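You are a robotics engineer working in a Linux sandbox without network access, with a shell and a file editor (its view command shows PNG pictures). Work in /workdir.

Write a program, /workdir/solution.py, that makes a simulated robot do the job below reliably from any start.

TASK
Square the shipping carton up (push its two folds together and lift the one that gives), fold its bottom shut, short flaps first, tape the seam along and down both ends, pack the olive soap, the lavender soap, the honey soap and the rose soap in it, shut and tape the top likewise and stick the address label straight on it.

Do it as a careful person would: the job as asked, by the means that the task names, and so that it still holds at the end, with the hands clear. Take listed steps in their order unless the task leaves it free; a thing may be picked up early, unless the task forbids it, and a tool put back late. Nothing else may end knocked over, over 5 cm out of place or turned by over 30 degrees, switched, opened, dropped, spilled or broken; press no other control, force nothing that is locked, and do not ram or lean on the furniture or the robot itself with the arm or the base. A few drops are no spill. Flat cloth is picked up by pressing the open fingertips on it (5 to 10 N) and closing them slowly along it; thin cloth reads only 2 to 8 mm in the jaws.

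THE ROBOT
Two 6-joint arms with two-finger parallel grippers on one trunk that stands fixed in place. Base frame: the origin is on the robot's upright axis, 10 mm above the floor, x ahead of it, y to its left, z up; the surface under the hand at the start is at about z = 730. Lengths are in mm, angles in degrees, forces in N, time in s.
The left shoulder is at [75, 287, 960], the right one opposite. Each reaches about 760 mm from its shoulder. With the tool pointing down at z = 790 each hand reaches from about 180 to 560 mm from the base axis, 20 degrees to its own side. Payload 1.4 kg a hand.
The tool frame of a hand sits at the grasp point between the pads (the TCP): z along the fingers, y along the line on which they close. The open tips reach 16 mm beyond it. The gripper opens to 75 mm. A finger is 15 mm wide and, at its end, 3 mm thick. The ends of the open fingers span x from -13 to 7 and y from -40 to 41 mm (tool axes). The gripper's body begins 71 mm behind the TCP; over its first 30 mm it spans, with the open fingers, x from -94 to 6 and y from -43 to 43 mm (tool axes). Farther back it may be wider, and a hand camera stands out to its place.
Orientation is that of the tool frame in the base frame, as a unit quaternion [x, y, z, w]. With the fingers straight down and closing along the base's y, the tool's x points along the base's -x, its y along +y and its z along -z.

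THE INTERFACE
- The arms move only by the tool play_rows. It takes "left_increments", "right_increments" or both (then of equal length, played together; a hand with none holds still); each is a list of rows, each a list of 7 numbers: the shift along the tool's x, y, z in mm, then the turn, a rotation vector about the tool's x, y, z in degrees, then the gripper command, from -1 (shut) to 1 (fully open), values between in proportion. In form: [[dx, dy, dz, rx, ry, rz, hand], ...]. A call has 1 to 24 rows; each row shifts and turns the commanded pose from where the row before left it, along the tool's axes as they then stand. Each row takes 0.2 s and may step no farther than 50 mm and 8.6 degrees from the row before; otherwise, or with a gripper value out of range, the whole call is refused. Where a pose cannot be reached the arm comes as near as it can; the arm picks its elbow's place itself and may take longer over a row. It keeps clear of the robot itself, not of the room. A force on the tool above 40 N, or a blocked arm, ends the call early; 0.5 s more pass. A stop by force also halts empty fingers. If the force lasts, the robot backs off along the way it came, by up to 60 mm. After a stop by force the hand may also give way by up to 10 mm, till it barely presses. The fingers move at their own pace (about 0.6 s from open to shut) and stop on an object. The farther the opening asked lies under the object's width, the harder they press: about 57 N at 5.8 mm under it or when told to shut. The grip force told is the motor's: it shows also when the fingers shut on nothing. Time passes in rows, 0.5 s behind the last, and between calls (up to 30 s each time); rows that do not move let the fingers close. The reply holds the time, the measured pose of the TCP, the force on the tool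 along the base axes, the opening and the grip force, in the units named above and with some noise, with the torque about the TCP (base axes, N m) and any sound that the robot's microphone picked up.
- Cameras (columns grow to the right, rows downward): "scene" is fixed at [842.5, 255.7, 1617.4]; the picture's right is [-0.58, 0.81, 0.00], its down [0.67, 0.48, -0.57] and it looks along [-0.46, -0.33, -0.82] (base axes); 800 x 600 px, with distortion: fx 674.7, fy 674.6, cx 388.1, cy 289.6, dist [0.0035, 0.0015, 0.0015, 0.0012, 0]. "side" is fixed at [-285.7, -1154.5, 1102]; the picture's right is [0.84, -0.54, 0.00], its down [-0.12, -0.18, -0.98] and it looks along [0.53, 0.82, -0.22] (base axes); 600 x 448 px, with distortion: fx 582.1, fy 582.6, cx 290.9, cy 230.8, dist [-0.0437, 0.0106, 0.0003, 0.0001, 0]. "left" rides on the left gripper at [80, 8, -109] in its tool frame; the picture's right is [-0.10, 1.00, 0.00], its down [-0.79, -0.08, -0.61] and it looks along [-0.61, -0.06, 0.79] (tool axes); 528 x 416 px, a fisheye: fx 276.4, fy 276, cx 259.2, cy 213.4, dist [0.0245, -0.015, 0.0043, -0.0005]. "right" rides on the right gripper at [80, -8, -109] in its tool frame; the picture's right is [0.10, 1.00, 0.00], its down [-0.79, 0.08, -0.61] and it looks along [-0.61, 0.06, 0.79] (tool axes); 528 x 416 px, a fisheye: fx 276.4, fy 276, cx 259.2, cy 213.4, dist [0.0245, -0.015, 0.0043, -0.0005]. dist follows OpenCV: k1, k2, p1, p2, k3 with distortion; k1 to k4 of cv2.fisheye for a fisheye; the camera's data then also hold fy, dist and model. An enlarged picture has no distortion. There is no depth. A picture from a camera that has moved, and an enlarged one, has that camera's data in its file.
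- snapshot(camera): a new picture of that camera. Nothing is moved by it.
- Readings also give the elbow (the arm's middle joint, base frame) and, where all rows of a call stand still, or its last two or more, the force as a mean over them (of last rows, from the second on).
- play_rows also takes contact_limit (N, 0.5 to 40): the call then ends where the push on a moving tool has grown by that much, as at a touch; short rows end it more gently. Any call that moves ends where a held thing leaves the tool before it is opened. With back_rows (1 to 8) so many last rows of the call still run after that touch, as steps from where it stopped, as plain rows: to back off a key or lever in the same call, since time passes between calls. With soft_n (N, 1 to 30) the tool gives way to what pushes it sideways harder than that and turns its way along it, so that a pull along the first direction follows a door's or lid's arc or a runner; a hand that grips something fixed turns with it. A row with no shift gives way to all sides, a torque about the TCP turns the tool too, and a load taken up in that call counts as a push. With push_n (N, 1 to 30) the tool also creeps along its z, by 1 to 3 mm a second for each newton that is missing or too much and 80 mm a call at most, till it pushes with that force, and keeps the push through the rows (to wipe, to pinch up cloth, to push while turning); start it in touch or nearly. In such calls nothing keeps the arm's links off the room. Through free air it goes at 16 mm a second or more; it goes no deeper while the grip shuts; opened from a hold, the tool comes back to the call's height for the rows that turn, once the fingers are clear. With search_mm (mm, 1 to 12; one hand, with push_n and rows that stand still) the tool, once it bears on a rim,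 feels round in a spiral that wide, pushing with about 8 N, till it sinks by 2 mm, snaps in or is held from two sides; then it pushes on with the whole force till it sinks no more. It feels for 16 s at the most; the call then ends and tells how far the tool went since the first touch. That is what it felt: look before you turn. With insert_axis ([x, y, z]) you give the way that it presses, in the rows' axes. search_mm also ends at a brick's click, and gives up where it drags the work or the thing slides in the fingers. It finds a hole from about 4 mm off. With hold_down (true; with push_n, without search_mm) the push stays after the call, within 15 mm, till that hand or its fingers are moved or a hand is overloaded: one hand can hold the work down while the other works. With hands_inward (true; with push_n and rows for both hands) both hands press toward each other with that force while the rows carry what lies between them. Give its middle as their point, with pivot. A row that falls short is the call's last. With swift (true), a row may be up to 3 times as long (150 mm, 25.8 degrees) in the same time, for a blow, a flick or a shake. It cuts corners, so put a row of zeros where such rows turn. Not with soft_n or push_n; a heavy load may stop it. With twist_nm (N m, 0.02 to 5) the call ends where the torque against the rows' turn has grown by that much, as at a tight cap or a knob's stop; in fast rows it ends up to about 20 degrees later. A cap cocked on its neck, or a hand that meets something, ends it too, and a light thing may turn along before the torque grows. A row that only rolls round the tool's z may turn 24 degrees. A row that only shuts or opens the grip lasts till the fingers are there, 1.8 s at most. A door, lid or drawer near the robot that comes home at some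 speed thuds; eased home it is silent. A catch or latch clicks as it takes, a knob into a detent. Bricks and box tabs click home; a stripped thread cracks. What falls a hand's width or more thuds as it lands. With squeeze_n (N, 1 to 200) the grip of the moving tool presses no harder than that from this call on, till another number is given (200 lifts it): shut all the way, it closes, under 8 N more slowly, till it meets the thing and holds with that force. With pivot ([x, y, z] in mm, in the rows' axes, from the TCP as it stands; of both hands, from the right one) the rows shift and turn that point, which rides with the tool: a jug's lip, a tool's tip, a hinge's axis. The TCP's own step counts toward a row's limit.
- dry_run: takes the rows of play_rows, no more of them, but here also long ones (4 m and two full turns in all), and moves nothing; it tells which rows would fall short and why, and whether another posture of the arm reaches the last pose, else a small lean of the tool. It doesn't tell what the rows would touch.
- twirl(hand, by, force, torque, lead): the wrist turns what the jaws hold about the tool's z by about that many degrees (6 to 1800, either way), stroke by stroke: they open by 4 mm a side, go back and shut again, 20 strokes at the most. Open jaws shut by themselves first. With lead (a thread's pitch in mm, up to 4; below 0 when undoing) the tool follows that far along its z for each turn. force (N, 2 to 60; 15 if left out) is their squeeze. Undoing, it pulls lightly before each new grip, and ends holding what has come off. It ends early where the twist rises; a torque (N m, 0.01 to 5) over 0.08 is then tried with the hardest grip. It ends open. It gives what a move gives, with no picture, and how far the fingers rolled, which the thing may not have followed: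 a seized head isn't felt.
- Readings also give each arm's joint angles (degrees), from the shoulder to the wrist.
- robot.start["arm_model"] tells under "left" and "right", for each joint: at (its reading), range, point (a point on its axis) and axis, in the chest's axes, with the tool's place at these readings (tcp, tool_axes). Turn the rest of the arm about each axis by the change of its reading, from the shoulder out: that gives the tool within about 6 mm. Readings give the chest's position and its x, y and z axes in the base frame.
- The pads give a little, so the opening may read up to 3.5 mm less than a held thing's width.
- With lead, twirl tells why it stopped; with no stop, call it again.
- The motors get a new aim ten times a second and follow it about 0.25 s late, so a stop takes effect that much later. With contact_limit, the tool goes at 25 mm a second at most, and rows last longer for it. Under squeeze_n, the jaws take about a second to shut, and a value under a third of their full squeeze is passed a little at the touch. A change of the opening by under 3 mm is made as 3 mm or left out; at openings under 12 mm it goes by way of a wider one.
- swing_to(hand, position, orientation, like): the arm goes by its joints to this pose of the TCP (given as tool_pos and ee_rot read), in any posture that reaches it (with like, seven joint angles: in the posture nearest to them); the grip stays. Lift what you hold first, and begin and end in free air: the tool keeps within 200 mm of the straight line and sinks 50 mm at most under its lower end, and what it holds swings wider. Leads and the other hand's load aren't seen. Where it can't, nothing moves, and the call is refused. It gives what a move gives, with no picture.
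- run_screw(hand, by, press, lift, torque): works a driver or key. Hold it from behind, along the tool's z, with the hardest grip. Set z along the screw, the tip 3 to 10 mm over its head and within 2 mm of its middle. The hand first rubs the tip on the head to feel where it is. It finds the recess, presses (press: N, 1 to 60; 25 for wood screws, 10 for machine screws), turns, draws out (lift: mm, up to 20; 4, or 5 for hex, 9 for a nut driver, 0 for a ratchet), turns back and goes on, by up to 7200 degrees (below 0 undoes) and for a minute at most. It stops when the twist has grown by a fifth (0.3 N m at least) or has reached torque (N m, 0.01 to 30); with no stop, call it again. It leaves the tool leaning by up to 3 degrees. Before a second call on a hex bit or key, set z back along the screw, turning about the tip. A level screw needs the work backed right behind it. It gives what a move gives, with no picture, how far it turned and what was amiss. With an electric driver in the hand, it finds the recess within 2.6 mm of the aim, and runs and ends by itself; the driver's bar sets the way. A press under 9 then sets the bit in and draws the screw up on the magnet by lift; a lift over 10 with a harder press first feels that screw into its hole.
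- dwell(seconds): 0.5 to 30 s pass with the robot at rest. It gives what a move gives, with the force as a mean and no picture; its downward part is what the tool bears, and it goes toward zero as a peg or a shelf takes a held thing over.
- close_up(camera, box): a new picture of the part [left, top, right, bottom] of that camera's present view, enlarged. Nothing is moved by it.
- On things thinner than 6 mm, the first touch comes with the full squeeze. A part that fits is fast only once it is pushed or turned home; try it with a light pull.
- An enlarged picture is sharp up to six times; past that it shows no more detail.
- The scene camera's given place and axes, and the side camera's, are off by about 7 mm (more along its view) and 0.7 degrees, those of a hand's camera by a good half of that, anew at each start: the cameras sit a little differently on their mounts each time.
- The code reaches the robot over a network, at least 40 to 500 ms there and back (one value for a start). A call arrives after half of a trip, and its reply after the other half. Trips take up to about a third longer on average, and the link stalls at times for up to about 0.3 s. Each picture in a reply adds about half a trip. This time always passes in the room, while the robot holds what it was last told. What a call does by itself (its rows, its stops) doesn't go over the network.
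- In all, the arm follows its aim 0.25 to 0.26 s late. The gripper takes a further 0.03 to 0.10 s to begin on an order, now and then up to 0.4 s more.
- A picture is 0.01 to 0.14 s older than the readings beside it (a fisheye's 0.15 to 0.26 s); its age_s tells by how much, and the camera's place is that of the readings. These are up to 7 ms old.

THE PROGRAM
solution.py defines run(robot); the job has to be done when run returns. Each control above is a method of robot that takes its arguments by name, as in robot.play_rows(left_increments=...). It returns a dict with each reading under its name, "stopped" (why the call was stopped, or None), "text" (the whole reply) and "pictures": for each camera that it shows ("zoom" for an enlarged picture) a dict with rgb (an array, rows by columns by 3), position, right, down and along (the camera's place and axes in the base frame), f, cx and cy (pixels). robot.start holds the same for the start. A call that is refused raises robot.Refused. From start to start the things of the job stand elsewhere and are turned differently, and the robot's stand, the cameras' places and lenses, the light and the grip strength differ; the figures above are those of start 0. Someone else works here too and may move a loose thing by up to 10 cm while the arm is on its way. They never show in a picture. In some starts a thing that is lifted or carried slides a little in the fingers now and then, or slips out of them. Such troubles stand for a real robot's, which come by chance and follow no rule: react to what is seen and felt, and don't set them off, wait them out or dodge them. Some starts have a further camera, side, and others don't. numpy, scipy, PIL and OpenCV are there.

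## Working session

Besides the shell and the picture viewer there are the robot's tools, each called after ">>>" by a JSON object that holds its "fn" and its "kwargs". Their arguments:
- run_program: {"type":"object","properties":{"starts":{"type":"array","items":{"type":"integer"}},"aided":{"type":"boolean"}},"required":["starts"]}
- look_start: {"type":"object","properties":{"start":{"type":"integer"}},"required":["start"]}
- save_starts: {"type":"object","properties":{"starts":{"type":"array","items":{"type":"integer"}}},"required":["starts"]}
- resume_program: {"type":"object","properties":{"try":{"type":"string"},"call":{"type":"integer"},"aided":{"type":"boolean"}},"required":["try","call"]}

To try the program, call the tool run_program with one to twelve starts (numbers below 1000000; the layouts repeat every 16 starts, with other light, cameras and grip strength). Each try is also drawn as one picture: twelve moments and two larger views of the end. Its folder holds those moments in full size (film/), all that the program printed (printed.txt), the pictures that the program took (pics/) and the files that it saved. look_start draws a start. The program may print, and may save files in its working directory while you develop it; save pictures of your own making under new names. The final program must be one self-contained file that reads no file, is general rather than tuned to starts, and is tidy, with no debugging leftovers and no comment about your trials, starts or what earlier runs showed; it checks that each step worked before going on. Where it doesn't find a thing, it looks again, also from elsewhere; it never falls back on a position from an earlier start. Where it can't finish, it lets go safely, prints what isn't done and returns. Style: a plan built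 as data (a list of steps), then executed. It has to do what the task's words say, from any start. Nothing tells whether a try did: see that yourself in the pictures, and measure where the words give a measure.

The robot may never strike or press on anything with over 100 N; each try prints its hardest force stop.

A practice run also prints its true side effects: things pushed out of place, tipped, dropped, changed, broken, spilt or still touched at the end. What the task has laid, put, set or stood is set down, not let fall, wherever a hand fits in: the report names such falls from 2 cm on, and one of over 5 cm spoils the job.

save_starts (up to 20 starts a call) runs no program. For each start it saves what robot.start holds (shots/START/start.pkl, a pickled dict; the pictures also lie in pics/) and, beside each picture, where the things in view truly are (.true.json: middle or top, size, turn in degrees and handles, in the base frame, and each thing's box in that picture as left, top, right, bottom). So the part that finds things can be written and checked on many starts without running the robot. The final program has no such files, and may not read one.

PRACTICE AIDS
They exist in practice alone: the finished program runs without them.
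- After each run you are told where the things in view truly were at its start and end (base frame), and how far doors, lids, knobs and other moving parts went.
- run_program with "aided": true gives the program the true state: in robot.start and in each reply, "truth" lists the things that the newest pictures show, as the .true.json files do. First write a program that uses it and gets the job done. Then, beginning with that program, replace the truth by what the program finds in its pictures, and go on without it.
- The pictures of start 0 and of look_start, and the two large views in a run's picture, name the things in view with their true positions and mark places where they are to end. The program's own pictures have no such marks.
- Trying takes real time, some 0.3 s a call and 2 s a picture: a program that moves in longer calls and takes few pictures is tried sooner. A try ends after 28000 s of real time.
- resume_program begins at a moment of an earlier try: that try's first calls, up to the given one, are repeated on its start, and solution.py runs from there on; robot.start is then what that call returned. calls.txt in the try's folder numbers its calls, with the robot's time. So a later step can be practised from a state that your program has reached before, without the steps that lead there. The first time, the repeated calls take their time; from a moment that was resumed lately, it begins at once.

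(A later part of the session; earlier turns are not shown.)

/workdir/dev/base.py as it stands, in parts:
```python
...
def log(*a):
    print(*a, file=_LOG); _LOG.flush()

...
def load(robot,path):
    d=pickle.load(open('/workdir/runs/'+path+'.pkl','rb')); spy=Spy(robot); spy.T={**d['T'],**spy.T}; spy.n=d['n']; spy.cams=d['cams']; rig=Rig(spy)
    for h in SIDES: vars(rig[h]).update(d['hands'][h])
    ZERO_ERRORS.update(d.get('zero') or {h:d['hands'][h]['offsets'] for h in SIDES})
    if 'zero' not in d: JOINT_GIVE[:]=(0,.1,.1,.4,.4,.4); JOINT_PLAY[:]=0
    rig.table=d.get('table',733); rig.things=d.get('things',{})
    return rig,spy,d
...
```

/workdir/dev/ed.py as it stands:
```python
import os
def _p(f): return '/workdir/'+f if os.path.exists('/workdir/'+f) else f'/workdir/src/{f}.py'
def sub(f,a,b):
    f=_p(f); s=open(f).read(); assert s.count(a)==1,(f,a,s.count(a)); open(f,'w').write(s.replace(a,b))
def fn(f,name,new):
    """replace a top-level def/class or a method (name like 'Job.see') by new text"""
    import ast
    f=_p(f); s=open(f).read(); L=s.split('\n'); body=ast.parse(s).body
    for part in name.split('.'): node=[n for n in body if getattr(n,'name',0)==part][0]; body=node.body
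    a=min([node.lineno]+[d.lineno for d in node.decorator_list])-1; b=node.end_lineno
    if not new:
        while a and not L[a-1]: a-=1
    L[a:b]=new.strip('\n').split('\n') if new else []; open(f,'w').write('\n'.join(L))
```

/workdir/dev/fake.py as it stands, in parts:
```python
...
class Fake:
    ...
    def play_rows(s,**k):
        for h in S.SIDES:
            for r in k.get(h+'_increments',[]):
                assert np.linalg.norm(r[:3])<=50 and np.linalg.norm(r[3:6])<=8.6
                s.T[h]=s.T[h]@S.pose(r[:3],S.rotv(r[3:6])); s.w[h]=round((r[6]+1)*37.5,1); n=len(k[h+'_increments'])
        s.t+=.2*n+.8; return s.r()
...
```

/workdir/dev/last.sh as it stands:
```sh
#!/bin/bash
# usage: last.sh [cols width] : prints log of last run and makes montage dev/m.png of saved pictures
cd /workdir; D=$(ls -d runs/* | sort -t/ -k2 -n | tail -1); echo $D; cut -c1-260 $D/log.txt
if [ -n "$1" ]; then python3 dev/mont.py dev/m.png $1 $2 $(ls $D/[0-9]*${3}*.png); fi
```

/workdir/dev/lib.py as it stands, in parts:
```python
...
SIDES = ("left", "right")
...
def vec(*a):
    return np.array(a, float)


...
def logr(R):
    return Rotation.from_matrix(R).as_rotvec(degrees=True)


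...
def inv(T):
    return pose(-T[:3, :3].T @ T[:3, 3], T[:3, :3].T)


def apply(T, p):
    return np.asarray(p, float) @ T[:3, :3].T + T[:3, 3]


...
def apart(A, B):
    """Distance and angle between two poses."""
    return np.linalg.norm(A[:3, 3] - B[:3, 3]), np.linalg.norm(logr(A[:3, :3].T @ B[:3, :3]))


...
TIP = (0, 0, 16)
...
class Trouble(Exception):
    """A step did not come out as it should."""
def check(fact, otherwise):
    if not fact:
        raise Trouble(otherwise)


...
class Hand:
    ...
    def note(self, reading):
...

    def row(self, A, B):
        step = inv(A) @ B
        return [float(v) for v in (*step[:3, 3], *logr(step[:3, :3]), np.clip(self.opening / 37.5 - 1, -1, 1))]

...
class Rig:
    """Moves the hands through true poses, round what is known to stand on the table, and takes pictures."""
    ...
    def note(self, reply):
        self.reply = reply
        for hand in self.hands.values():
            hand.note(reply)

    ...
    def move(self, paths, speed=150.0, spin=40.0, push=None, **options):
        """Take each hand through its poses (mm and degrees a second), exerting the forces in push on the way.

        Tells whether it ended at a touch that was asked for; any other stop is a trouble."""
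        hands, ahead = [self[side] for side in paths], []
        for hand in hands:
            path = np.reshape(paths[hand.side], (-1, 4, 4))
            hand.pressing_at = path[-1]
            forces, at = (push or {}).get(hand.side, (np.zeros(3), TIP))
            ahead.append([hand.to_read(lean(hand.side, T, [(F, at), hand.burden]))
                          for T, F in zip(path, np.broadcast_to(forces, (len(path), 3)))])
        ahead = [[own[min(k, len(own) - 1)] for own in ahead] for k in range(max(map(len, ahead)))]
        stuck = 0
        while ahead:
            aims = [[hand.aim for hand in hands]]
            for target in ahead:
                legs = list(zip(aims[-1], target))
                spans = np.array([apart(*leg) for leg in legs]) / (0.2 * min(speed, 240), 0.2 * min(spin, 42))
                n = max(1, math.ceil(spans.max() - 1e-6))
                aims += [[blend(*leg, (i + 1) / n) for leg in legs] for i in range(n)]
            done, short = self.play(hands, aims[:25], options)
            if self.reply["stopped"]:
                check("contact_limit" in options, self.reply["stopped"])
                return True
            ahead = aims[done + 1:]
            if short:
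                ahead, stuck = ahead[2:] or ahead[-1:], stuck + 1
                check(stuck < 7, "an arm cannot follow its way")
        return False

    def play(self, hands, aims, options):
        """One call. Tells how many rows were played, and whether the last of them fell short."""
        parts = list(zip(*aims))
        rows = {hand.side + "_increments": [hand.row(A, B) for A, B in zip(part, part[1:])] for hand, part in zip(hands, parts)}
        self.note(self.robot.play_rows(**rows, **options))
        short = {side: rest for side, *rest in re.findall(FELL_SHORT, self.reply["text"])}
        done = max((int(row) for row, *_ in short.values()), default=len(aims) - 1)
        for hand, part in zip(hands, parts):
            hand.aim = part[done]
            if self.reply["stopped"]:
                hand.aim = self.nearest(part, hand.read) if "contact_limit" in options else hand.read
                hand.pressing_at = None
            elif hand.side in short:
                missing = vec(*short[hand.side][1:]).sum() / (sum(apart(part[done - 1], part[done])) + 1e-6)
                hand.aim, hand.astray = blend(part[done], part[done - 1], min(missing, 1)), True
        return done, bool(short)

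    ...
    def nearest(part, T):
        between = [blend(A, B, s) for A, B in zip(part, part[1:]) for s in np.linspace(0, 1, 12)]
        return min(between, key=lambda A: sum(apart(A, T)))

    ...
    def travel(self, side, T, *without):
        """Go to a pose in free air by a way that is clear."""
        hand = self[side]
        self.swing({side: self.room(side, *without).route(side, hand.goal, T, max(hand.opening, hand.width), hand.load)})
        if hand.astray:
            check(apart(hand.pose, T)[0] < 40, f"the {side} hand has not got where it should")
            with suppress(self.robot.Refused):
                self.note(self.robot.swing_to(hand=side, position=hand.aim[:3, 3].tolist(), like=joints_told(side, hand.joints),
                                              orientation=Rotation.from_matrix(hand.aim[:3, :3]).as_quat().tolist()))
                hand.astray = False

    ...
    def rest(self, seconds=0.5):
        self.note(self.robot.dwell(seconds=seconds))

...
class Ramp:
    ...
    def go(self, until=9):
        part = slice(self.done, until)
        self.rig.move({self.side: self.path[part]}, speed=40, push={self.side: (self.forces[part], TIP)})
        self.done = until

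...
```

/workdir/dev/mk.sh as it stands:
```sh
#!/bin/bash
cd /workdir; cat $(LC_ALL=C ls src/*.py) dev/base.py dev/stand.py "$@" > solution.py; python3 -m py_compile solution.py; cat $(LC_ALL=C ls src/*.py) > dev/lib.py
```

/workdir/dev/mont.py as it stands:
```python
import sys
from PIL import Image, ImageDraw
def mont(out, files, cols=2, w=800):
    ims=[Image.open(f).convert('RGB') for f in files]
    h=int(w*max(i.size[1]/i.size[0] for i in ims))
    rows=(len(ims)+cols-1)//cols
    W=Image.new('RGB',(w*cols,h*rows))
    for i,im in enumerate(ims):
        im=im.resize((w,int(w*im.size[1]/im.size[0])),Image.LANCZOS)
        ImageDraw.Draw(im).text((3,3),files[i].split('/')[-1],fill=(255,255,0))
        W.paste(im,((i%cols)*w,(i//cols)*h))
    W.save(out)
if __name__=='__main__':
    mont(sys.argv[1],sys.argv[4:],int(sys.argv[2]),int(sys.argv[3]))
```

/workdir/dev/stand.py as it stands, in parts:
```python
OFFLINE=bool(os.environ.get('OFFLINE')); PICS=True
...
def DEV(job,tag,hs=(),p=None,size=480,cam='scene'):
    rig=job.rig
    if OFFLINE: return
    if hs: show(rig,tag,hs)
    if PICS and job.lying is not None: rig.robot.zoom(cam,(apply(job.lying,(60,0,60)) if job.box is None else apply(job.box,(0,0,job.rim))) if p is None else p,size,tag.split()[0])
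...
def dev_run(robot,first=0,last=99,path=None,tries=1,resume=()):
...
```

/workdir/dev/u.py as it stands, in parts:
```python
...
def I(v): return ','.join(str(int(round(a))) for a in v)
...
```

View /workdir/dev/m.png

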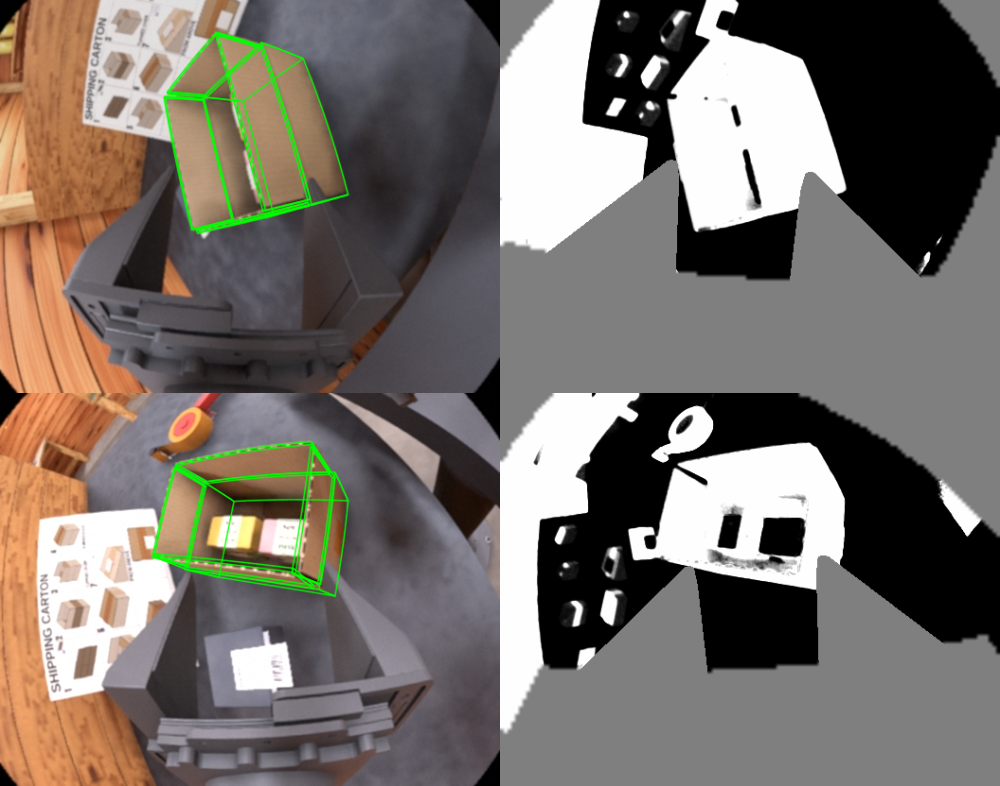

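```bash
cd /workdir && head -3 runs/068_start64/log.txt | cut -c1-200; cd runs/068_start64; ls *_scene_*.png | tr '\n' ' ' | sed 's/_scene//g;s/.png//g'; cd ../..; sed -n 100,205p src/f_flaps.py
```

```text
#0 [0] 0s find the things
#1 [59] 83s choose where to work
  site shut 440,-160 -52 d 1
000_leave 001_bent 002_fail 003_bent 004_pinched 005_towed 006_short 007_short 008_wedge 009_near55 010_both 011_roll 012_roll 013_roll 014_clasp 015_clasp 016_fail 017_clasp 018_pinched 019_towed 020_leave 021_leave 022_leave 023_leave 024_leave 025_leave 026_towed 027_short 028_fail 029_fail 030_fail 031_fail     cramped = distance(carried(grasps, FINGERS[:, :3]), solids[1::2]).min(1) < 12
    cramped |= (distance(carried(grasps, PALM[:, :3]), solids) - PALM[:, 3]).min(1) < 10
    side, k = job.either_hand(stops @ grasps[~cramped, None], "a flap", 46, np.abs(ways)[~cramped, 2:].sum(1) / 15, without)
    return side, stops @ grasps[~cramped][k]


def tow_stops(start, end):
    return [blend(start, end, s) for s in np.linspace(0, 1, 4)]


def pinch_flap(job, stops, which=(1, 3)):
    rig = job.rig
    side, path = pinch_way(job, stops, job.rim, job.flaps, job.shear, which=which)
    job.approach({side: path}, 46)
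    rig.move({side: path[1]}, speed=80)
    rig.grip({side: 0})
    check(rig[side].width > 1, "the flap is not in the fingers")
    return side, path


def leave_flap(rig, side, path):
    rig.move({side: path[-2]}, speed=50)
    rig.grip({side: 36})
    rig.move({side: path[-1]})


def spread_flaps(job):
    """Bend the long flaps a little outward, so that the short ones pass between them."""
    for k in (1, 3):
        crease = flap_frame(HERE, k, job.rim, job.shear)
        side, path = pinch_flap(job, [job.box, job.box @ crease @ turn(Y, -22) @ inv(crease), job.box], [k])
        job.rig.move({side: path[1:3]}, speed=40, push={side: (-6 * Z, TIP)})
        DEV(job, 'spread', [side])
        leave_flap(job.rig, side, path)
        job.flaps[k] = 0
        job.see_carton([side])


def tow_box(job, site):
    """Take the open carton to a site: through the air while it is empty, since the table's drag would skew it."""
    rig, site = job.rig, job.sites[site]
    for allowed in (1, 1.3, 2):
        gap, angle = apart(job.box, site)
        if gap < 12 * allowed and angle < 3.5 * allowed:
            return
        side, path = pinch_flap(job, tow_stops(job.box, site))
        rig.move({side: shift(0, 0, 3 if job.packed else 24) @ path[1:-1]}, speed=80, spin=30)
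        DEV(job, 'towed', [side])
        if job.packed:
            rig.move({side: path[-2] @ inv(rig[side].pose) @ path[-2]}, speed=50)  # makes up for the arm's lag
        leave_flap(rig, side, path)
        job.box = site
        job.see_carton([side])
    check(apart(job.box, site)[0] < 25, "the carton does not follow the hand")


def fold_short(job, k):
    rig, enough = job.rig, 58 if job.rim == RIM_BOTTOM_UP else 45  # the soaps stop the top flaps early
    if job.flaps[k] > enough:
        return
    if job.attempt:
        tow_box(job, "work")
    if job.attempt % 2 and job.flaps[k] < 20:
        spread_flaps(job)
    job.free("left")
    ramp = Ramp(job, k)
    if job.packed:
        ramp.path[-1] = blend(*ramp.path[-2:], 0.5)
    ramp.go()
    rig.rest(2.0)
    DEV(job, 'short', 'right')
    rig.move({"right": shift(0, 0, 70) @ rig["right"].goal})
    job.flaps[k] = enough + 15
    job.see_carton(["right"], [k], lambda: job.flaps[k] <= enough)
    check(job.flaps[k] > enough, "a short flap has not taken its fold")


def fold_long(job):
    rig = job.rig
    if min(job.flaps[1::2]) > 40:
        return
    if job.flaps[3] < 35:
        wedge = wedge_way(rig, job.box, job.rim)
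        job.approach({"right": wedge}, 0)
        rig.move({"right": wedge[1]}, speed=60, push={"right": (-6 * Z, (-50, 0, -18))})
        DEV(job, "wedge")
        near = Ramp(job, 3)
        near.go(5)
        DEV(job, "near55")
        rig.move({"right": wedge[0]}, speed=80)
        rig.move({"right": shift(0, -120, 0) @ wedge[0]})
    else:
        job.free("right")
        near = Ramp(job, 3)
    near.go()
    near.lean_aside([flap_solids(job.box, job.rim, (0, angle, 0, 0))[1] for angle in range(0, 90, 10)])
    job.flaps = [90, job.flaps[1], 90, 90]
    job.see_carton(["right"])
    Ramp(job, 1).go()
    DEV(job, "both")
    rig.rest(1.5)
    rig.move({side: shift(0, 0, 80) @ rig[side].goal for side in SIDES}, speed=80)
    job.note_box(flaps=(88, 53, 88, 53))
    job.free("right")
    job.see_carton(["left"], [1, 3], lambda: min(job.flaps[1::2]) <= 40)
    check(min(job.flaps[1::2]) > 40, "a long flap has not taken its fold")
```

```bash
cd /workdir/runs/068_start64; python3 ../../dev/mont.py ../../dev/m.png 3 420 001* 003* 015* 026* 027* 029*; cd ../..; python3 - <<'E'
import sys; sys.path.insert(0,'dev')
from u import *
for s in (64,68,71):
    d=pickle.load(open(f'runs/068_start{s}/s3.pkl','rb'))
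    print(s,round(d['table'],1),*[(d['zero'][h],I(d['hands'][h]['mount_error'][:3,3]),logr(d['hands'][h]['mount_error'][:3,:3])) for h in SIDES])
E
```

```text
64 739.2 (array([ 0.3,  0.3, -0.3,  1.3, -1.1,  0.2]), '-5,0,-1', array([ 0.2, -0.2,  0.1])) (array([ 0.2,  0.6,  0.3, -0.1,  0.2,  2.6]), '4,0,2', array([-0.1, -0.2, -0.2]))
68 747.3 (array([-4.1, -0. , -0.5, -3.5,  4. ,  3.2]), '7,-3,2', array([-0.5,  0.5,  0.1])) (array([-2.7, -0.1,  0.3,  3.3, -0.6,  2.8]), '-2,2,7', array([-0.3, -0.1,  0.1]))
71 747.2 (array([-1.4, -0.1, -0.2, -1.1,  0.2, -0.9]), '2,0,3', array([ 0. ,  0.1, -0. ])) (array([-1.2, -0.3,  0.2,  2.3, -0.2,  0.9]), '6,4,-1', array([ 0.3,  0.2, -0.1]))
```

View /workdir/dev/m.png

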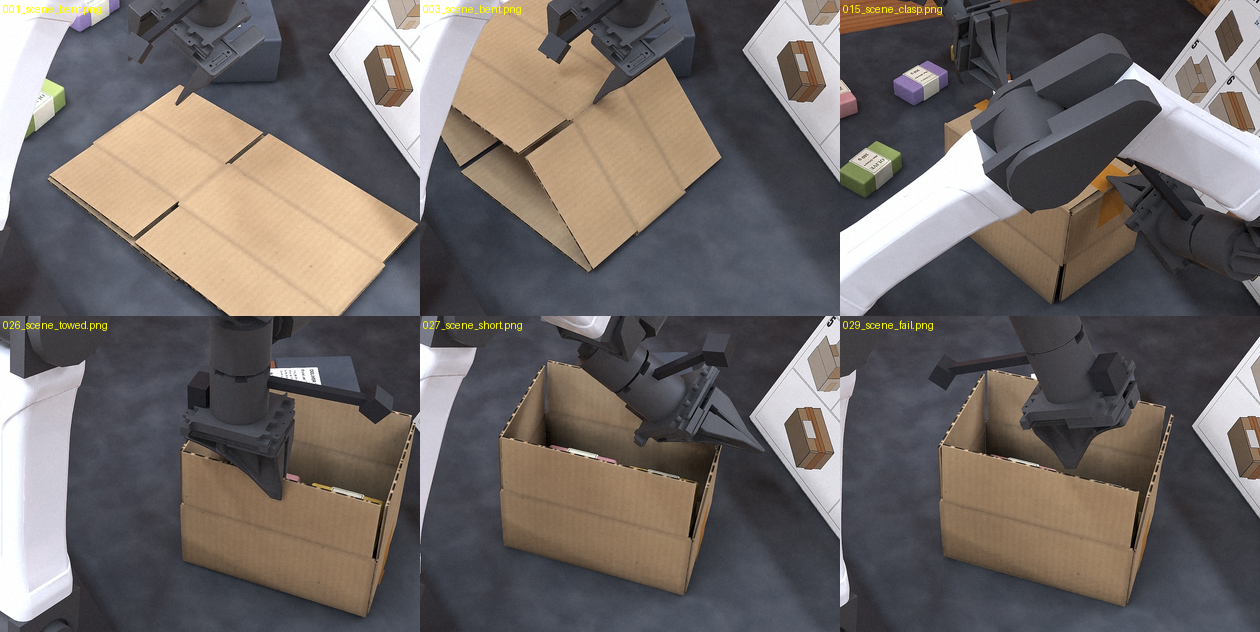

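```bash
cd /workdir && sed -n 1,39p src/f_flaps.py; python3 - <<'E'
import sys,re; sys.path.insert(0,'dev')
from ed import *
fn('b_rig','Rig.note','''    def note(self, reply, touch=False):
        """Take in the readings. After a stop, the robot goes on from where the stopped hand is."""
        self.reply, stopped = reply, reply["stopped"]
        for hand in self.hands.values():
            hand.note(reply)
        if stopped and not touch:
            for side in SIDES:
                self[side].astray = True
                if side in stopped:
                    self[side].give_up_aim()
            raise Trouble(stopped)
''')
sub('b_rig','''    def row(self, A, B):''','''    def give_up_aim(self):
        self.aim, self.pressing_at, self.astray = self.read, None, True

    def row(self, A, B):''')
sub('b_rig','''            if self.reply["stopped"]:
                check("contact_limit" in options, self.reply["stopped"])
                return True
''','''            if self.reply["stopped"]:
                return True
''')
sub('b_rig','''        self.note(self.robot.play_rows(**rows, **options))
        short''','''        self.note(self.robot.play_rows(**rows, **options), "contact_limit" in options, [hand.side for hand in hands])
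        short''')
sub('b_rig','''                hand.aim = self.nearest(part, hand.read) if "contact_limit" in options else hand.read
                hand.pressing_at = None
''','''                hand.aim, hand.pressing_at = self.nearest(part, hand.read), None
''')
sub('b_rig','def note(self, reply, touch=False):','def note(self, reply, touch=False, moving=()):')
sub('b_rig','if side in stopped:','if side in stopped or side in moving:')
sub('b_rig','''                check(stuck < 7, "an arm cannot follow its way")
''','''            if stuck > 6:
                for hand in hands:
                    hand.pressing_at = hand.pose
                raise Trouble("an arm cannot follow its way")
''')
sub('b_rig','''        if hand.astray:
            check(apart(hand.pose, T)[0] < 40, f"the {side} hand has not got where it should")
''','''        if vec(*apart(hand.pose, T)) @ (1, 2) > 40:
            hand.give_up_aim()
            raise Trouble(f"the {side} hand has not got where it should")
        if hand.astray:
''')
E
cat src/eb_square.py
```

```text
# ---------------------------------------------------------------- folding the flaps

RAMP = ((0, 0, 7.5), (12, 0, 7), (26, 2, 5.5), (40, 6, 4.5), (55, 11, 4), (68, 15, 4))  # flap angle, hand's turn, force


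def ramp_ways(k, places):
    """Ways to fold a flap by its top edge under a sloping side of the shut fingers, and the forces that it takes.

    The push is so steep that the light carton stays put. The ways are given from the middle of the carton's rim."""
    flap, end = CREASES[k], 90 if k % 2 else 118
    fingers = FINGERS[:28, :3] @ np.swapaxes(ATTITUDES, 1, 2)
    tips = fingers[np.arange(len(fingers)), (fingers[:, :8] @ vec(sn(25), 0, -cs(25))).argmax(1)]
    behind = fingers[:, 8:] - tips[:, None]
    slopes = np.degrees(np.arctan2(behind[..., 2], behind[..., 0]))
    paths = []
    for i in np.flatnonzero(np.abs(slopes.min(1) - 27) < 4):
        ramp = behind[i, slopes[i].argmin()]
        ramp = 17 * ramp / math.hypot(ramp[0], ramp[2])
        path = [pose(rotv(Y * a) @ (-4, 0, 75), rotv(Y * flatter)) @ pose(-tips[i] - ramp, ATTITUDES[i])
                for a, flatter, _ in RAMP]
        path += [pose(rotv(Y * a) @ (-4, -ramp[1], 57), rotv(Y * flatter)) @ pose(-tips[i], ATTITUDES[i])
                 for a, flatter in np.linspace((80, 15), (end, 0), 3)]
        paths += [flap @ shift(0, place, 0) @ np.array(path) for place in places]
    stages = [(force, 14) for *_, force in RAMP] + [(5, 90 - a) for a in np.linspace(80, end, 3)]
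    return np.array(paths), np.array([flap[:3, :3] @ rotv(Y * -slant) @ -Z * force * (1.4 if k % 2 else 1) for force, slant in stages])


def wedge_ways():
    """Ways to hold both short flaps down, one with the fingertips and one with the heel of the fingers."""
    poses = []
    for roll, skew in product(range(-12, 25, 6), range(-24, 17, 8)):
        R = rotv(Z * skew) @ rotv(X * roll) @ rotv(Y * 33) @ down()
        tip, heel = R @ (-6, 0, 16), R @ (-94, 0, -52)
        poses += [pose(vec(0, y, -2) - (*(tip + heel)[:2] / 2, heel[2]), R) for y in range(15, 41, 5)]
    return np.stack([shift(0, 0, 90) @ poses, poses], 1)




# ---------------------------------------------------------------- squaring the carton up

FLAT_BODY = lattice((-111, -121, 0), (261, 121, 10))
TUBE_BODY = lattice((-114, -121, 0), (114, 121, 158))
BOX_BODY = lattice((-114, -79, 0), (114, 79, 170))
ON_TOP = fingertips(Z, 25)
LIFT = ((2, 2), (10, 2), (10, 10), (16, 12), (8, 20), (4, 35), (2, 50), (2, 70), (2, 90))  # push, wall's angle
BEND = (97, 105, 115, 125, 133)
TUBE_HALF, BOX_HALF = 121, 85  # half the lying carton's depth, with its bottom open and shut


def leaning(out, tilt, across, stops, pitches):
    """Ways along some x and z of a fingertip that closes across a fold, the hand leaning away from the carton."""
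    return np.array([[touching(vec(x, 0, z), rotv(X * pitch) @ axes(-out * sn(tilt) - Z * cs(tilt), way * out), (0, way * across, 16))
                      for x, z in stops] for pitch in pitches for way in (1, -1)])


def leaning_dislike(ways):
    return 20 * np.abs(ways[:, 0, 1, 2])


def lift_ways(shear):
    """The outer one of the open fingers comes down beside the fold and leads it round."""
    x, z = 120 + 150 * cs(shear), 150 * sn(shear) - 5
    return leaning(X, 20, 39, [(x, z + 60), (x, z + 14), (x, z), (x - 3, z + 9 - 6 * sn(shear))]
                   + [(102 + 150 * cs(a), 4 + 150 * sn(a)) for a in (*(max(a, shear) for _, a in LIFT), *BEND)], (0, -8, 8))


HOLD_WAYS = leaning(-X, 28, 3, ((-135, 60), (-124, 14), (-124, 0), (-118, 1)), (0, -8, 8, 16))
LIFT_WAYS = lift_ways(2)


def tipped(angle, back, half=TUBE_HALF):
    """The lying carton on its way up onto its far end, drawn back so that it comes to stand short of where it lay."""
    return shift(0, -(half + 79 + back) * step(angle, 20, 60), 0) @ turn(X, -angle, (0, half, 0))


def stand_ways(half):
    """Ways to hook the upper long flap, pinch it and bring it up; where each leaves the carton; how much it is disliked."""
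    stops = [(0, 65, 0, 36), (0, 65, 12, -12), (10, 65, 20, -12), (13, 65, 13, -12), (17, 65, 5, -12), (20, 65, 0, -12)]
    stops += [(a, 90 - a, 0, -12) for a in range(30, 91, 10)] + [(90, 0, 0, 36)]  # carton's angle, hand's tilt, the edge in its axes
    for pitch, way, place, back in product(range(-45, 46, 9), (1, -1), (0, -25, 25), (0, 35, 70)):
        path = np.array([touching(apply(tipped(a, back, half), (place, -half, 156)),
                                  axes(Y * sn(tilt) - Z * cs(tilt), way * Y) @ rotv(Y * pitch), (-8, -way * across, deep))
                         for a, tilt, across, deep in stops])
        standing = block(shift(0, -back, 0), (-114, -79, 0), (114, 79, 2 * half))
        if (distance(apply(path[-2], PALM[:, :3]), [standing]) - PALM[:, 3]).min() > 10:
            yield path, shift(0, -back, 0), abs(pitch) / 7 + abs(place) / 8 + back / 35


STAND_WAYS = {half: [np.array(part) for part in zip(*stand_ways(half))] for half in (TUBE_HALF, BOX_HALF)}


def stand_way(job, lying, half, without=()):
    ways, ends, dislike = STAND_WAYS[half]
    overhang = -job.scene.inland(carried(lying @ ends, BOX_BODY)).min(1)
    side, k = job.either_hand(lying @ ways[:, (0, 1, 5, 9, 12, 13)], "the upper flap", 45,
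                              dislike + 30 * step(overhang, -10, 40), without)
    return side, lying @ ways[k], lying @ ends[k]


def dragged(start, end, share):
    """The flat carton on its way from one pose to another, turning about its middle."""
    return blend(start @ shift(75), end @ shift(75), share) @ shift(-75)


def drag_way(rig, side, start, end, places):
    """The easiest way for a fingertip that presses on the flat carton while it goes from one pose to another."""
    presses = np.concatenate([shift(x, y, 8 + min(5, (x + 110) / 30)) @ ON_TOP[::5] for x, y in product(places, (0, -35, 35))])
    stops = [shift(0, 0, 45) @ start] + [dragged(start, end, s) for s in np.linspace(0, 1, 5)] + [shift(0, 0, 45) @ end]
    return Room(rig.table, rig.solids("carton"), push=-6 * Z).choose(
        side, stops @ presses[:, None], "the flat carton", judged=(1, 3, 5), dislike=30 * presses[:, 2, 2] - np.abs(presses[:, 0, 3] - 75) / 40)


def drag_ways(rig, start, site):
    """Both hands' ways as far toward the site as they can go; else one hand's, which brings the carton nearer to the other."""
    for share in (1.06, 0.6, 0.3):
        with suppress(Trouble):
            return {side: drag_way(rig, side, start, dragged(start, site, share), places)
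                    for side, places in zip(SIDES, ((-60, -10), (210, 160)))}
    side = min(SIDES, key=lambda side: from_base(side, start @ shift(75)))
    nearer = pose(70 * unit((400, -50, rig.table) - apply(start, (75, 0, 0)))) @ start
    return {side: drag_way(rig, side, start, nearer, (75,))}


def drag_flat(job):
    """Slide the flat carton, under the fingertips, to where it is to be squared up."""
    rig, site = job.rig, job.sites["square"]
    for allowed in np.linspace(1, 1.6, 7):
        gap, angle = apart(job.lying, site)
        if job.shear > 20 or gap < 15 * allowed and angle < 5 * allowed:
            return
        paths = drag_ways(rig, job.lying, site)
        job.approach(paths, 0)
        rig.move({side: path[1] for side, path in paths.items()}, speed=50)
        for part in (1, slice(2, -1)):
            rig.move({side: path[part] for side, path in paths.items()}, speed=60, spin=20,
                     push={side: (-6 * Z, TIP) for side in paths})
        rig.ease_off(*paths)
        rig.move({side: path[-1] for side, path in paths.items()})
        side, path = paths.popitem()
        job.note_tube(path[-2] @ inv(path[1]) @ job.lying, 2)
        job.see_carton()
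    raise Trouble("the flat carton does not follow the fingers")


def square_up(job):
    """Push the two folds together, lift the one that gives, and take it well past upright, so that it springs back square."""
    if job.shear > 76:
        return
    if job.attempt:
        drag_flat(job)
    rig, lying, flat = job.rig, job.lying, job.shear < 15
    room, along = Room(rig.table, rig.solids("carton")), lying[:3, 0]
    hold = room.choose("left", lying @ HOLD_WAYS, "the fold", dislike=leaning_dislike(HOLD_WAYS))
    lift = room.choose("right", lying @ lift_ways(2 if flat else job.shear), "the fold", 75, dislike=leaning_dislike(LIFT_WAYS))
    job.approach({"left": hold, "right": lift}, {"left": 0, "right": 75})
    rig.move({"left": hold[1], "right": lift[1]}, speed=80)
    hold = shift(0, 0, rig.feel_table("left", hold[2])) @ hold
    rig.move({"left": hold[3]}, speed=20)
    if flat:
        lift = shift(0, 0, rig.feel_table("right", lift[2]) + (0, 1.5, -1.5)[job.attempt % 3]) @ lift
    rig.move({"right": lift[3]}, speed=20)
    for T, (force, angle) in zip(lift[4:], LIFT):
        force = force if flat or angle > job.shear else 2
        rig.move({"left": hold[3], "right": T}, speed=50,
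                 push={"left": (0.7 * force * along - 6 * Z, TIP), "right": (-force * along, TIP)})
    bend = lift[-len(BEND):]
    weight = {"right": (-5 * Z, (0, 39 * np.sign(bend[0][:3, 1] @ along), 16))}  # keeps the carton from sliding
    rig.move({"right": bend[0]}, speed=30, push=weight)
    show(rig, 'pressed', 'right')
    rig.move({"left": hold[1::-1]})
    job.note_tube(lying, 97)
    job.free("left", bend)
    rig.move({"right": bend}, speed=50, push=weight)
    rig.rest(2.0)
    DEV(job, 'bent', 'right')
    rig.move({"right": [*shift(0, 0, 3) @ bend[::-1], shift(0, 0, 70) @ bend[0]]}, speed=70)
    job.note_tube(lying, 85)
    job.free("right")
    job.see_carton(["left"])
    check(job.shear > 76, "the carton does not stay square" if job.shear > 15 else "the fold has not given")


def lift_flap(job, lying, half):
    """Stand the lying carton up by its upper flap; tells where it should then be."""
    rig = job.rig
    side, path, box = stand_way(job, lying, half)
    job.approach({side: path}, 45)
    rig.move({side: path[1:3]}, speed=60)
    for T, opening in zip(path[3:], (30, 15, 0)):
        rig[side].opening = opening
        rig.move({side: T}, speed=60, squeeze_n=200)
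    DEV(job, 'pinched', [side])
    check(rig[side].width > 1, "the flap is not in the fingers")
    rig.move({side: path[6:-1]}, speed=100)
    rig.grip({side: 30})
    rig.move({side: path[-1]})
    return box


def stand_up(job):
    """Stand the squared carton on its top flaps."""
    if job.box is None:
        job.box, job.rim = lift_flap(job, job.lying, TUBE_HALF), RIM_BOTTOM_UP
        job.see_carton()
```

```bash
cd /workdir && python3 - <<'E'
import sys,re; sys.path.insert(0,'dev')
from ed import *
sub('eb_square','''"right": (-force * along, TIP)})
''','''"right": (-force * along, TIP)})
        log_lift(job, lift, angle)
''')
sub('f_flaps','''    ramp.go()
    rig.rest(2.0)
''','''    ramp.go(4)
    log('   lag', round(apart(rig["right"].pose, rig["right"].goal)[0]))
    check(apart(rig["right"].pose, rig["right"].goal)[0] < 35, "a short flap is jammed")
    ramp.go()
    rig.rest(2.0)
''')
E
cat >> dev/stand.py <<'E'
def log_lift(job,lift,angle):
    if OFFLINE or angle>35: return
    r=job.rig; L=inv(job.lying); p=apply(L@r['right'].pose,(0,39*np.sign(lift[0][:3,1]@job.lying[:3,0]),16))
    log('   lift',angle,'r',I(p),'F',I(L[:3,:3]@r['right'].force),'l',I(apply(L@r['left'].pose,TIP)),'felt',round(apply(L@lift[2],(0,39*np.sign(lift[0][:3,1]@job.lying[:3,0]),16))[2],1))
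    if os.environ.get('LIFTPIC') and angle in(2,12,35): DEV(job,'lift',(),apply(job.lying,(200,0,30)),300)
E
cat > dev/exp_t.py <<'E'
os.environ['LIFTPIC']='1'
def run(robot): dev_run(robot,tries=1,last=6,resume=[('068_start64',5),('068_start68',5)])
E
dev/mk.sh dev/exp_t.py
```

```text
(no output)
```

>>> {"fn": "resume_program", "kwargs": {"try": "068_start64", "call": 94, "aided": true}}

```text
start 64: the program ran to its end; ended at 226 s after 43 calls; force stops 0; side effects: none; picture: runs/070_start64/film.png
truly, at the start (base frame, mm): shipping carton middle [339.0, -184.0, 739.0], turned -44.0 degrees; olive soap middle [295.0, 46.0, 754.0], turned -157.0 degrees; shipping carton inside top [312.0, -213.0, 816.0], turned -44.0 degrees; lavender soap middle [471.0, 208.0, 754.0], turned -164.0 degrees; honey soap middle [444.0, 40.0, 754.0], turned -55.0 degrees; rose soap middle [320.0, 248.0, 754.0], turned 90.0 degrees; address label middle [560.0, 27.0, 812.0], turned -119.0 degrees; shipping carton left wall middle [314.0, -160.0, 745.0], turned to 2.0 degrees (shut 90.0, open 0.0); shipping carton left top flap middle [369.0, -102.0, 745.0], turned to 0.0 degrees (shut 90.0, open 0.0); shipping carton left bottom flap middle [258.0, -217.0, 745.0], turned to 0.0 degrees (shut 90.0, open 0.0); shipping carton front top flap middle [397.0, -124.0, 739.0], turned to 0.0 degrees (shut 90.0, open 0.0); shipping carton front bottom flap middle [281.0, -245.0, 739.0], turned to 0.0 degrees (shut 90.0, open 0.0); shipping carton back wall middle [447.0, -289.0, 748.0], turned to 178.0 degrees (shut 90.0, open 0.0); shipping carton back top flap middle [505.0, -228.0, 748.0], turned to 0.0 degrees (shut 90.0, open 0.0); shipping carton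 back bottom flap middle [389.0, -349.0, 748.0], turned to 0.0 degrees (shut 90.0, open 0.0); shipping carton right wall middle [472.0, -313.0, 741.0], turned to 2.0 degrees (shut 90.0, open 0.0)
truly, at the end (base frame, mm): shipping carton middle [408.0, -149.0, 739.0], turned -76.0 degrees; olive soap middle [295.0, 46.0, 754.0], turned -157.0 degrees; shipping carton inside top [369.0, -158.0, 816.0], turned -76.0 degrees; lavender soap middle [471.0, 208.0, 754.0], turned -164.0 degrees; honey soap middle [604.0, 232.0, 754.0], turned -69.0 degrees; rose soap middle [320.0, 248.0, 754.0], turned 90.0 degrees; address label middle [560.0, 27.0, 812.0], turned -119.0 degrees; shipping carton back bottom flap middle [361.0, -314.0, 748.0], turned to 0.0 degrees (shut 90.0, open 0.0); shipping carton right bottom flap middle [373.0, -347.0, 741.0], turned to -0.0 degrees (shut 90.0, open 0.0); shipping carton back wall middle [443.0, -294.0, 748.0], turned to 178.0 degrees (shut 90.0, open 0.0); shipping carton front bottom flap middle [326.0, -168.0, 739.0], turned to 0.0 degrees (shut 90.0, open 0.0); shipping carton right wall middle [451.0, -329.0, 741.0], turned to 2.0 degrees (shut 90.0, open 0.0); shipping carton left bottom flap middle [322.0, -133.0, 745.0], turned to 0.0 degrees (shut 90.0, open 0.0); shipping carton left wall middle [399.0, -114.0, 745.0], turned to 2.0 degrees (shut 90.0, open 0.0); red tape gun middle [347.0, -546.0, 766.0], turned 7.0 degrees; shipping carton back top flap middle [524.0, -274.0, 748.0], turned to 0.0 degrees (shut 90.0, open 0.0)
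truly, parts that move: shipping carton left wall turns from 90 (shut) to 0 (open) degrees: 2 at the start, 2 to 2 on the way, 2 at the end; shipping carton left top flap turns from 90 (shut) to 0 (open) degrees: 0 at the start, 0 to 0 on the way, 0 at the end; shipping carton left bottom flap turns from 90 (shut) to 0 (open) degrees: 0 at the start, 0 to 0 on the way, 0 at the end; shipping carton front top flap turns from 90 (shut) to 0 (open) degrees: 0 at the start, 0 to 0 on the way, 0 at the end; shipping carton front bottom flap turns from 90 (shut) to 0 (open) degrees: 0 at the start, 0 to 0 on the way, 0 at the end; shipping carton back wall turns from 90 (shut) to 0 (open) degrees: 178 at the start, 178 to 178 on the way, 178 at the end; shipping carton back top flap turns from 90 (shut) to 0 (open) degrees: 0 at the start, 0 to 0 on the way, 0 at the end; shipping carton back bottom flap turns from 90 (shut) to 0 (open) degrees: 0 at the start, 0 to 0 on the way, 0 at the end
Could not square the carton up: the carton is not to be made out
```

```bash
cd /workdir && dev/last.sh 4 330 lift | cut -c1-150
```

```text
runs/070_start64
#5 [94] 161s square the carton up
   lift 2 r 245,-7,13 F -1,0,0 l -118,0,-1 felt 3.0
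   lift 2 r 203,-17,25 F 0,-1,0 l -98,10,8 felt 3.0
   lift 10 r 202,-18,45 F 2,4,-2 l -98,10,8 felt 3.0
   lift 12 r 171,-24,63 F 2,3,-1 l -77,17,21 felt 3.0
   lift 20 r 201,-15,67 F 3,3,-1 l -101,6,5 felt 3.0
   lift 35 r 206,-8,95 F 0,1,-2 l -111,4,0 felt 3.0
[116] pressed |r 418,-190,918 e-2,-2,1 0d F2,1,0 M-3,1,2 w74.7
[120] bent |r 393,-110,880 e-3,-3,2 0d F0,0,1 M3,1,0 w74.7
  [127] carton l 402,-158,-79 d 22,-4,-4 a 95 true [2.0] q 69/26
  [130] carton l 394,-167,-72 d 7,-10,6 a 104 true [2.0] q 68/29
  [133] carton l 406,-155,-76 d -8,15,-4 a 96 true [2.0] q 62/31
TROUBLE [133] the carton is not to be made out @square_up
GAVE UP
```

View /workdir/dev/m.png

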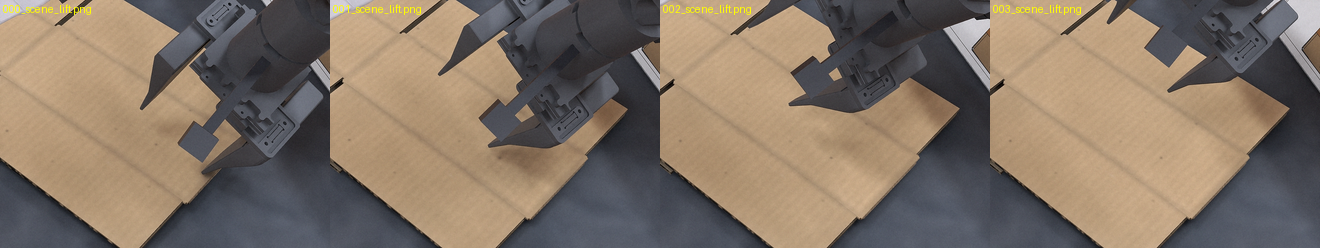

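```bash
cd /workdir; ls; ls dev src; wc -l src/*; cat dev/exp.py; cat dev/mk.sh; cat dev/fakes.sh; ls runs | tail -20
```

```text
__pycache__
dev
old
pics
runs
shots
solution.py
src
start0
dev:
addscenes.py
all0.png
all1.png
ba.py
ba2.py
ba3.pkl
ba3.py
ba4.py
ba5.pkl
ba5.py
ba6.py
base.py
brief.sh
design.py
ed.py
exp.py
exp1.py
exp2.py
exp_close.py
exp_dry.py
exp_dry2.py
exp_long.py
exp_peek.py
exp_t.py
f.py
fake.py
fake_more.py
fakes.sh
help.py
k.py
last.sh
lib.py
logs.sh
m.png
m2.png
map.png
map.py
mk.sh
mont.py
scenes
scenes.py
stand.py
t.py
t1.py
t10.py
t11.py
t12.py
t13.py
t14.py
t15.py
t16.py
t17.py
t18.py
t2.py
t3.py
t4.py
t5.py
t6.py
t7.py
t8.py
t9.py
u.py
v.py

src:
a_kin.py
ab_room.py
b_rig.py
c_cal.py
d_see.py
dd_things.py
de_carton.py
e_job.py
eb_square.py
f_flaps.py
g_tape.py
h_turn.py
i_soap.py
j_label.py
k_site.py
z_plan.py
   209 src/a_kin.py
   182 src/ab_room.py
   261 src/b_rig.py
   210 src/c_cal.py
   248 src/d_see.py
   120 src/dd_things.py
   100 src/de_carton.py
   152 src/e_job.py
   169 src/eb_square.py
   208 src/f_flaps.py
   216 src/g_tape.py
    95 src/h_turn.py
   187 src/i_soap.py
   162 src/j_label.py
   180 src/k_site.py
    84 src/z_plan.py
  2783 total
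def run(robot): dev_run(robot,tries=4,resume=[('063_start11',25)])
#!/bin/bash
cd /workdir; cat $(LC_ALL=C ls src/*.py) dev/base.py dev/stand.py "$@" > solution.py; python3 -m py_compile solution.py; cat $(LC_ALL=C ls src/*.py) > dev/lib.py
#!/bin/bash
cd /workdir; L=${1:-$(ls dev/scenes | sed 's/.pkl//' | sort -n)}; echo $L | tr ' ' '\n' | xargs -P2 -I{} sh -c "python3 dev/fake.py {} $2 2>&1 | tail -5"
065_start61
065_start62
065_start63
066_start62
067_start53
068_start64
068_start65
068_start67
068_start68
068_start69
068_start70
068_start71
068_start72
068_start73
068_start74
068_start76
068_start77
069_start25
069_start9
070_start64
```

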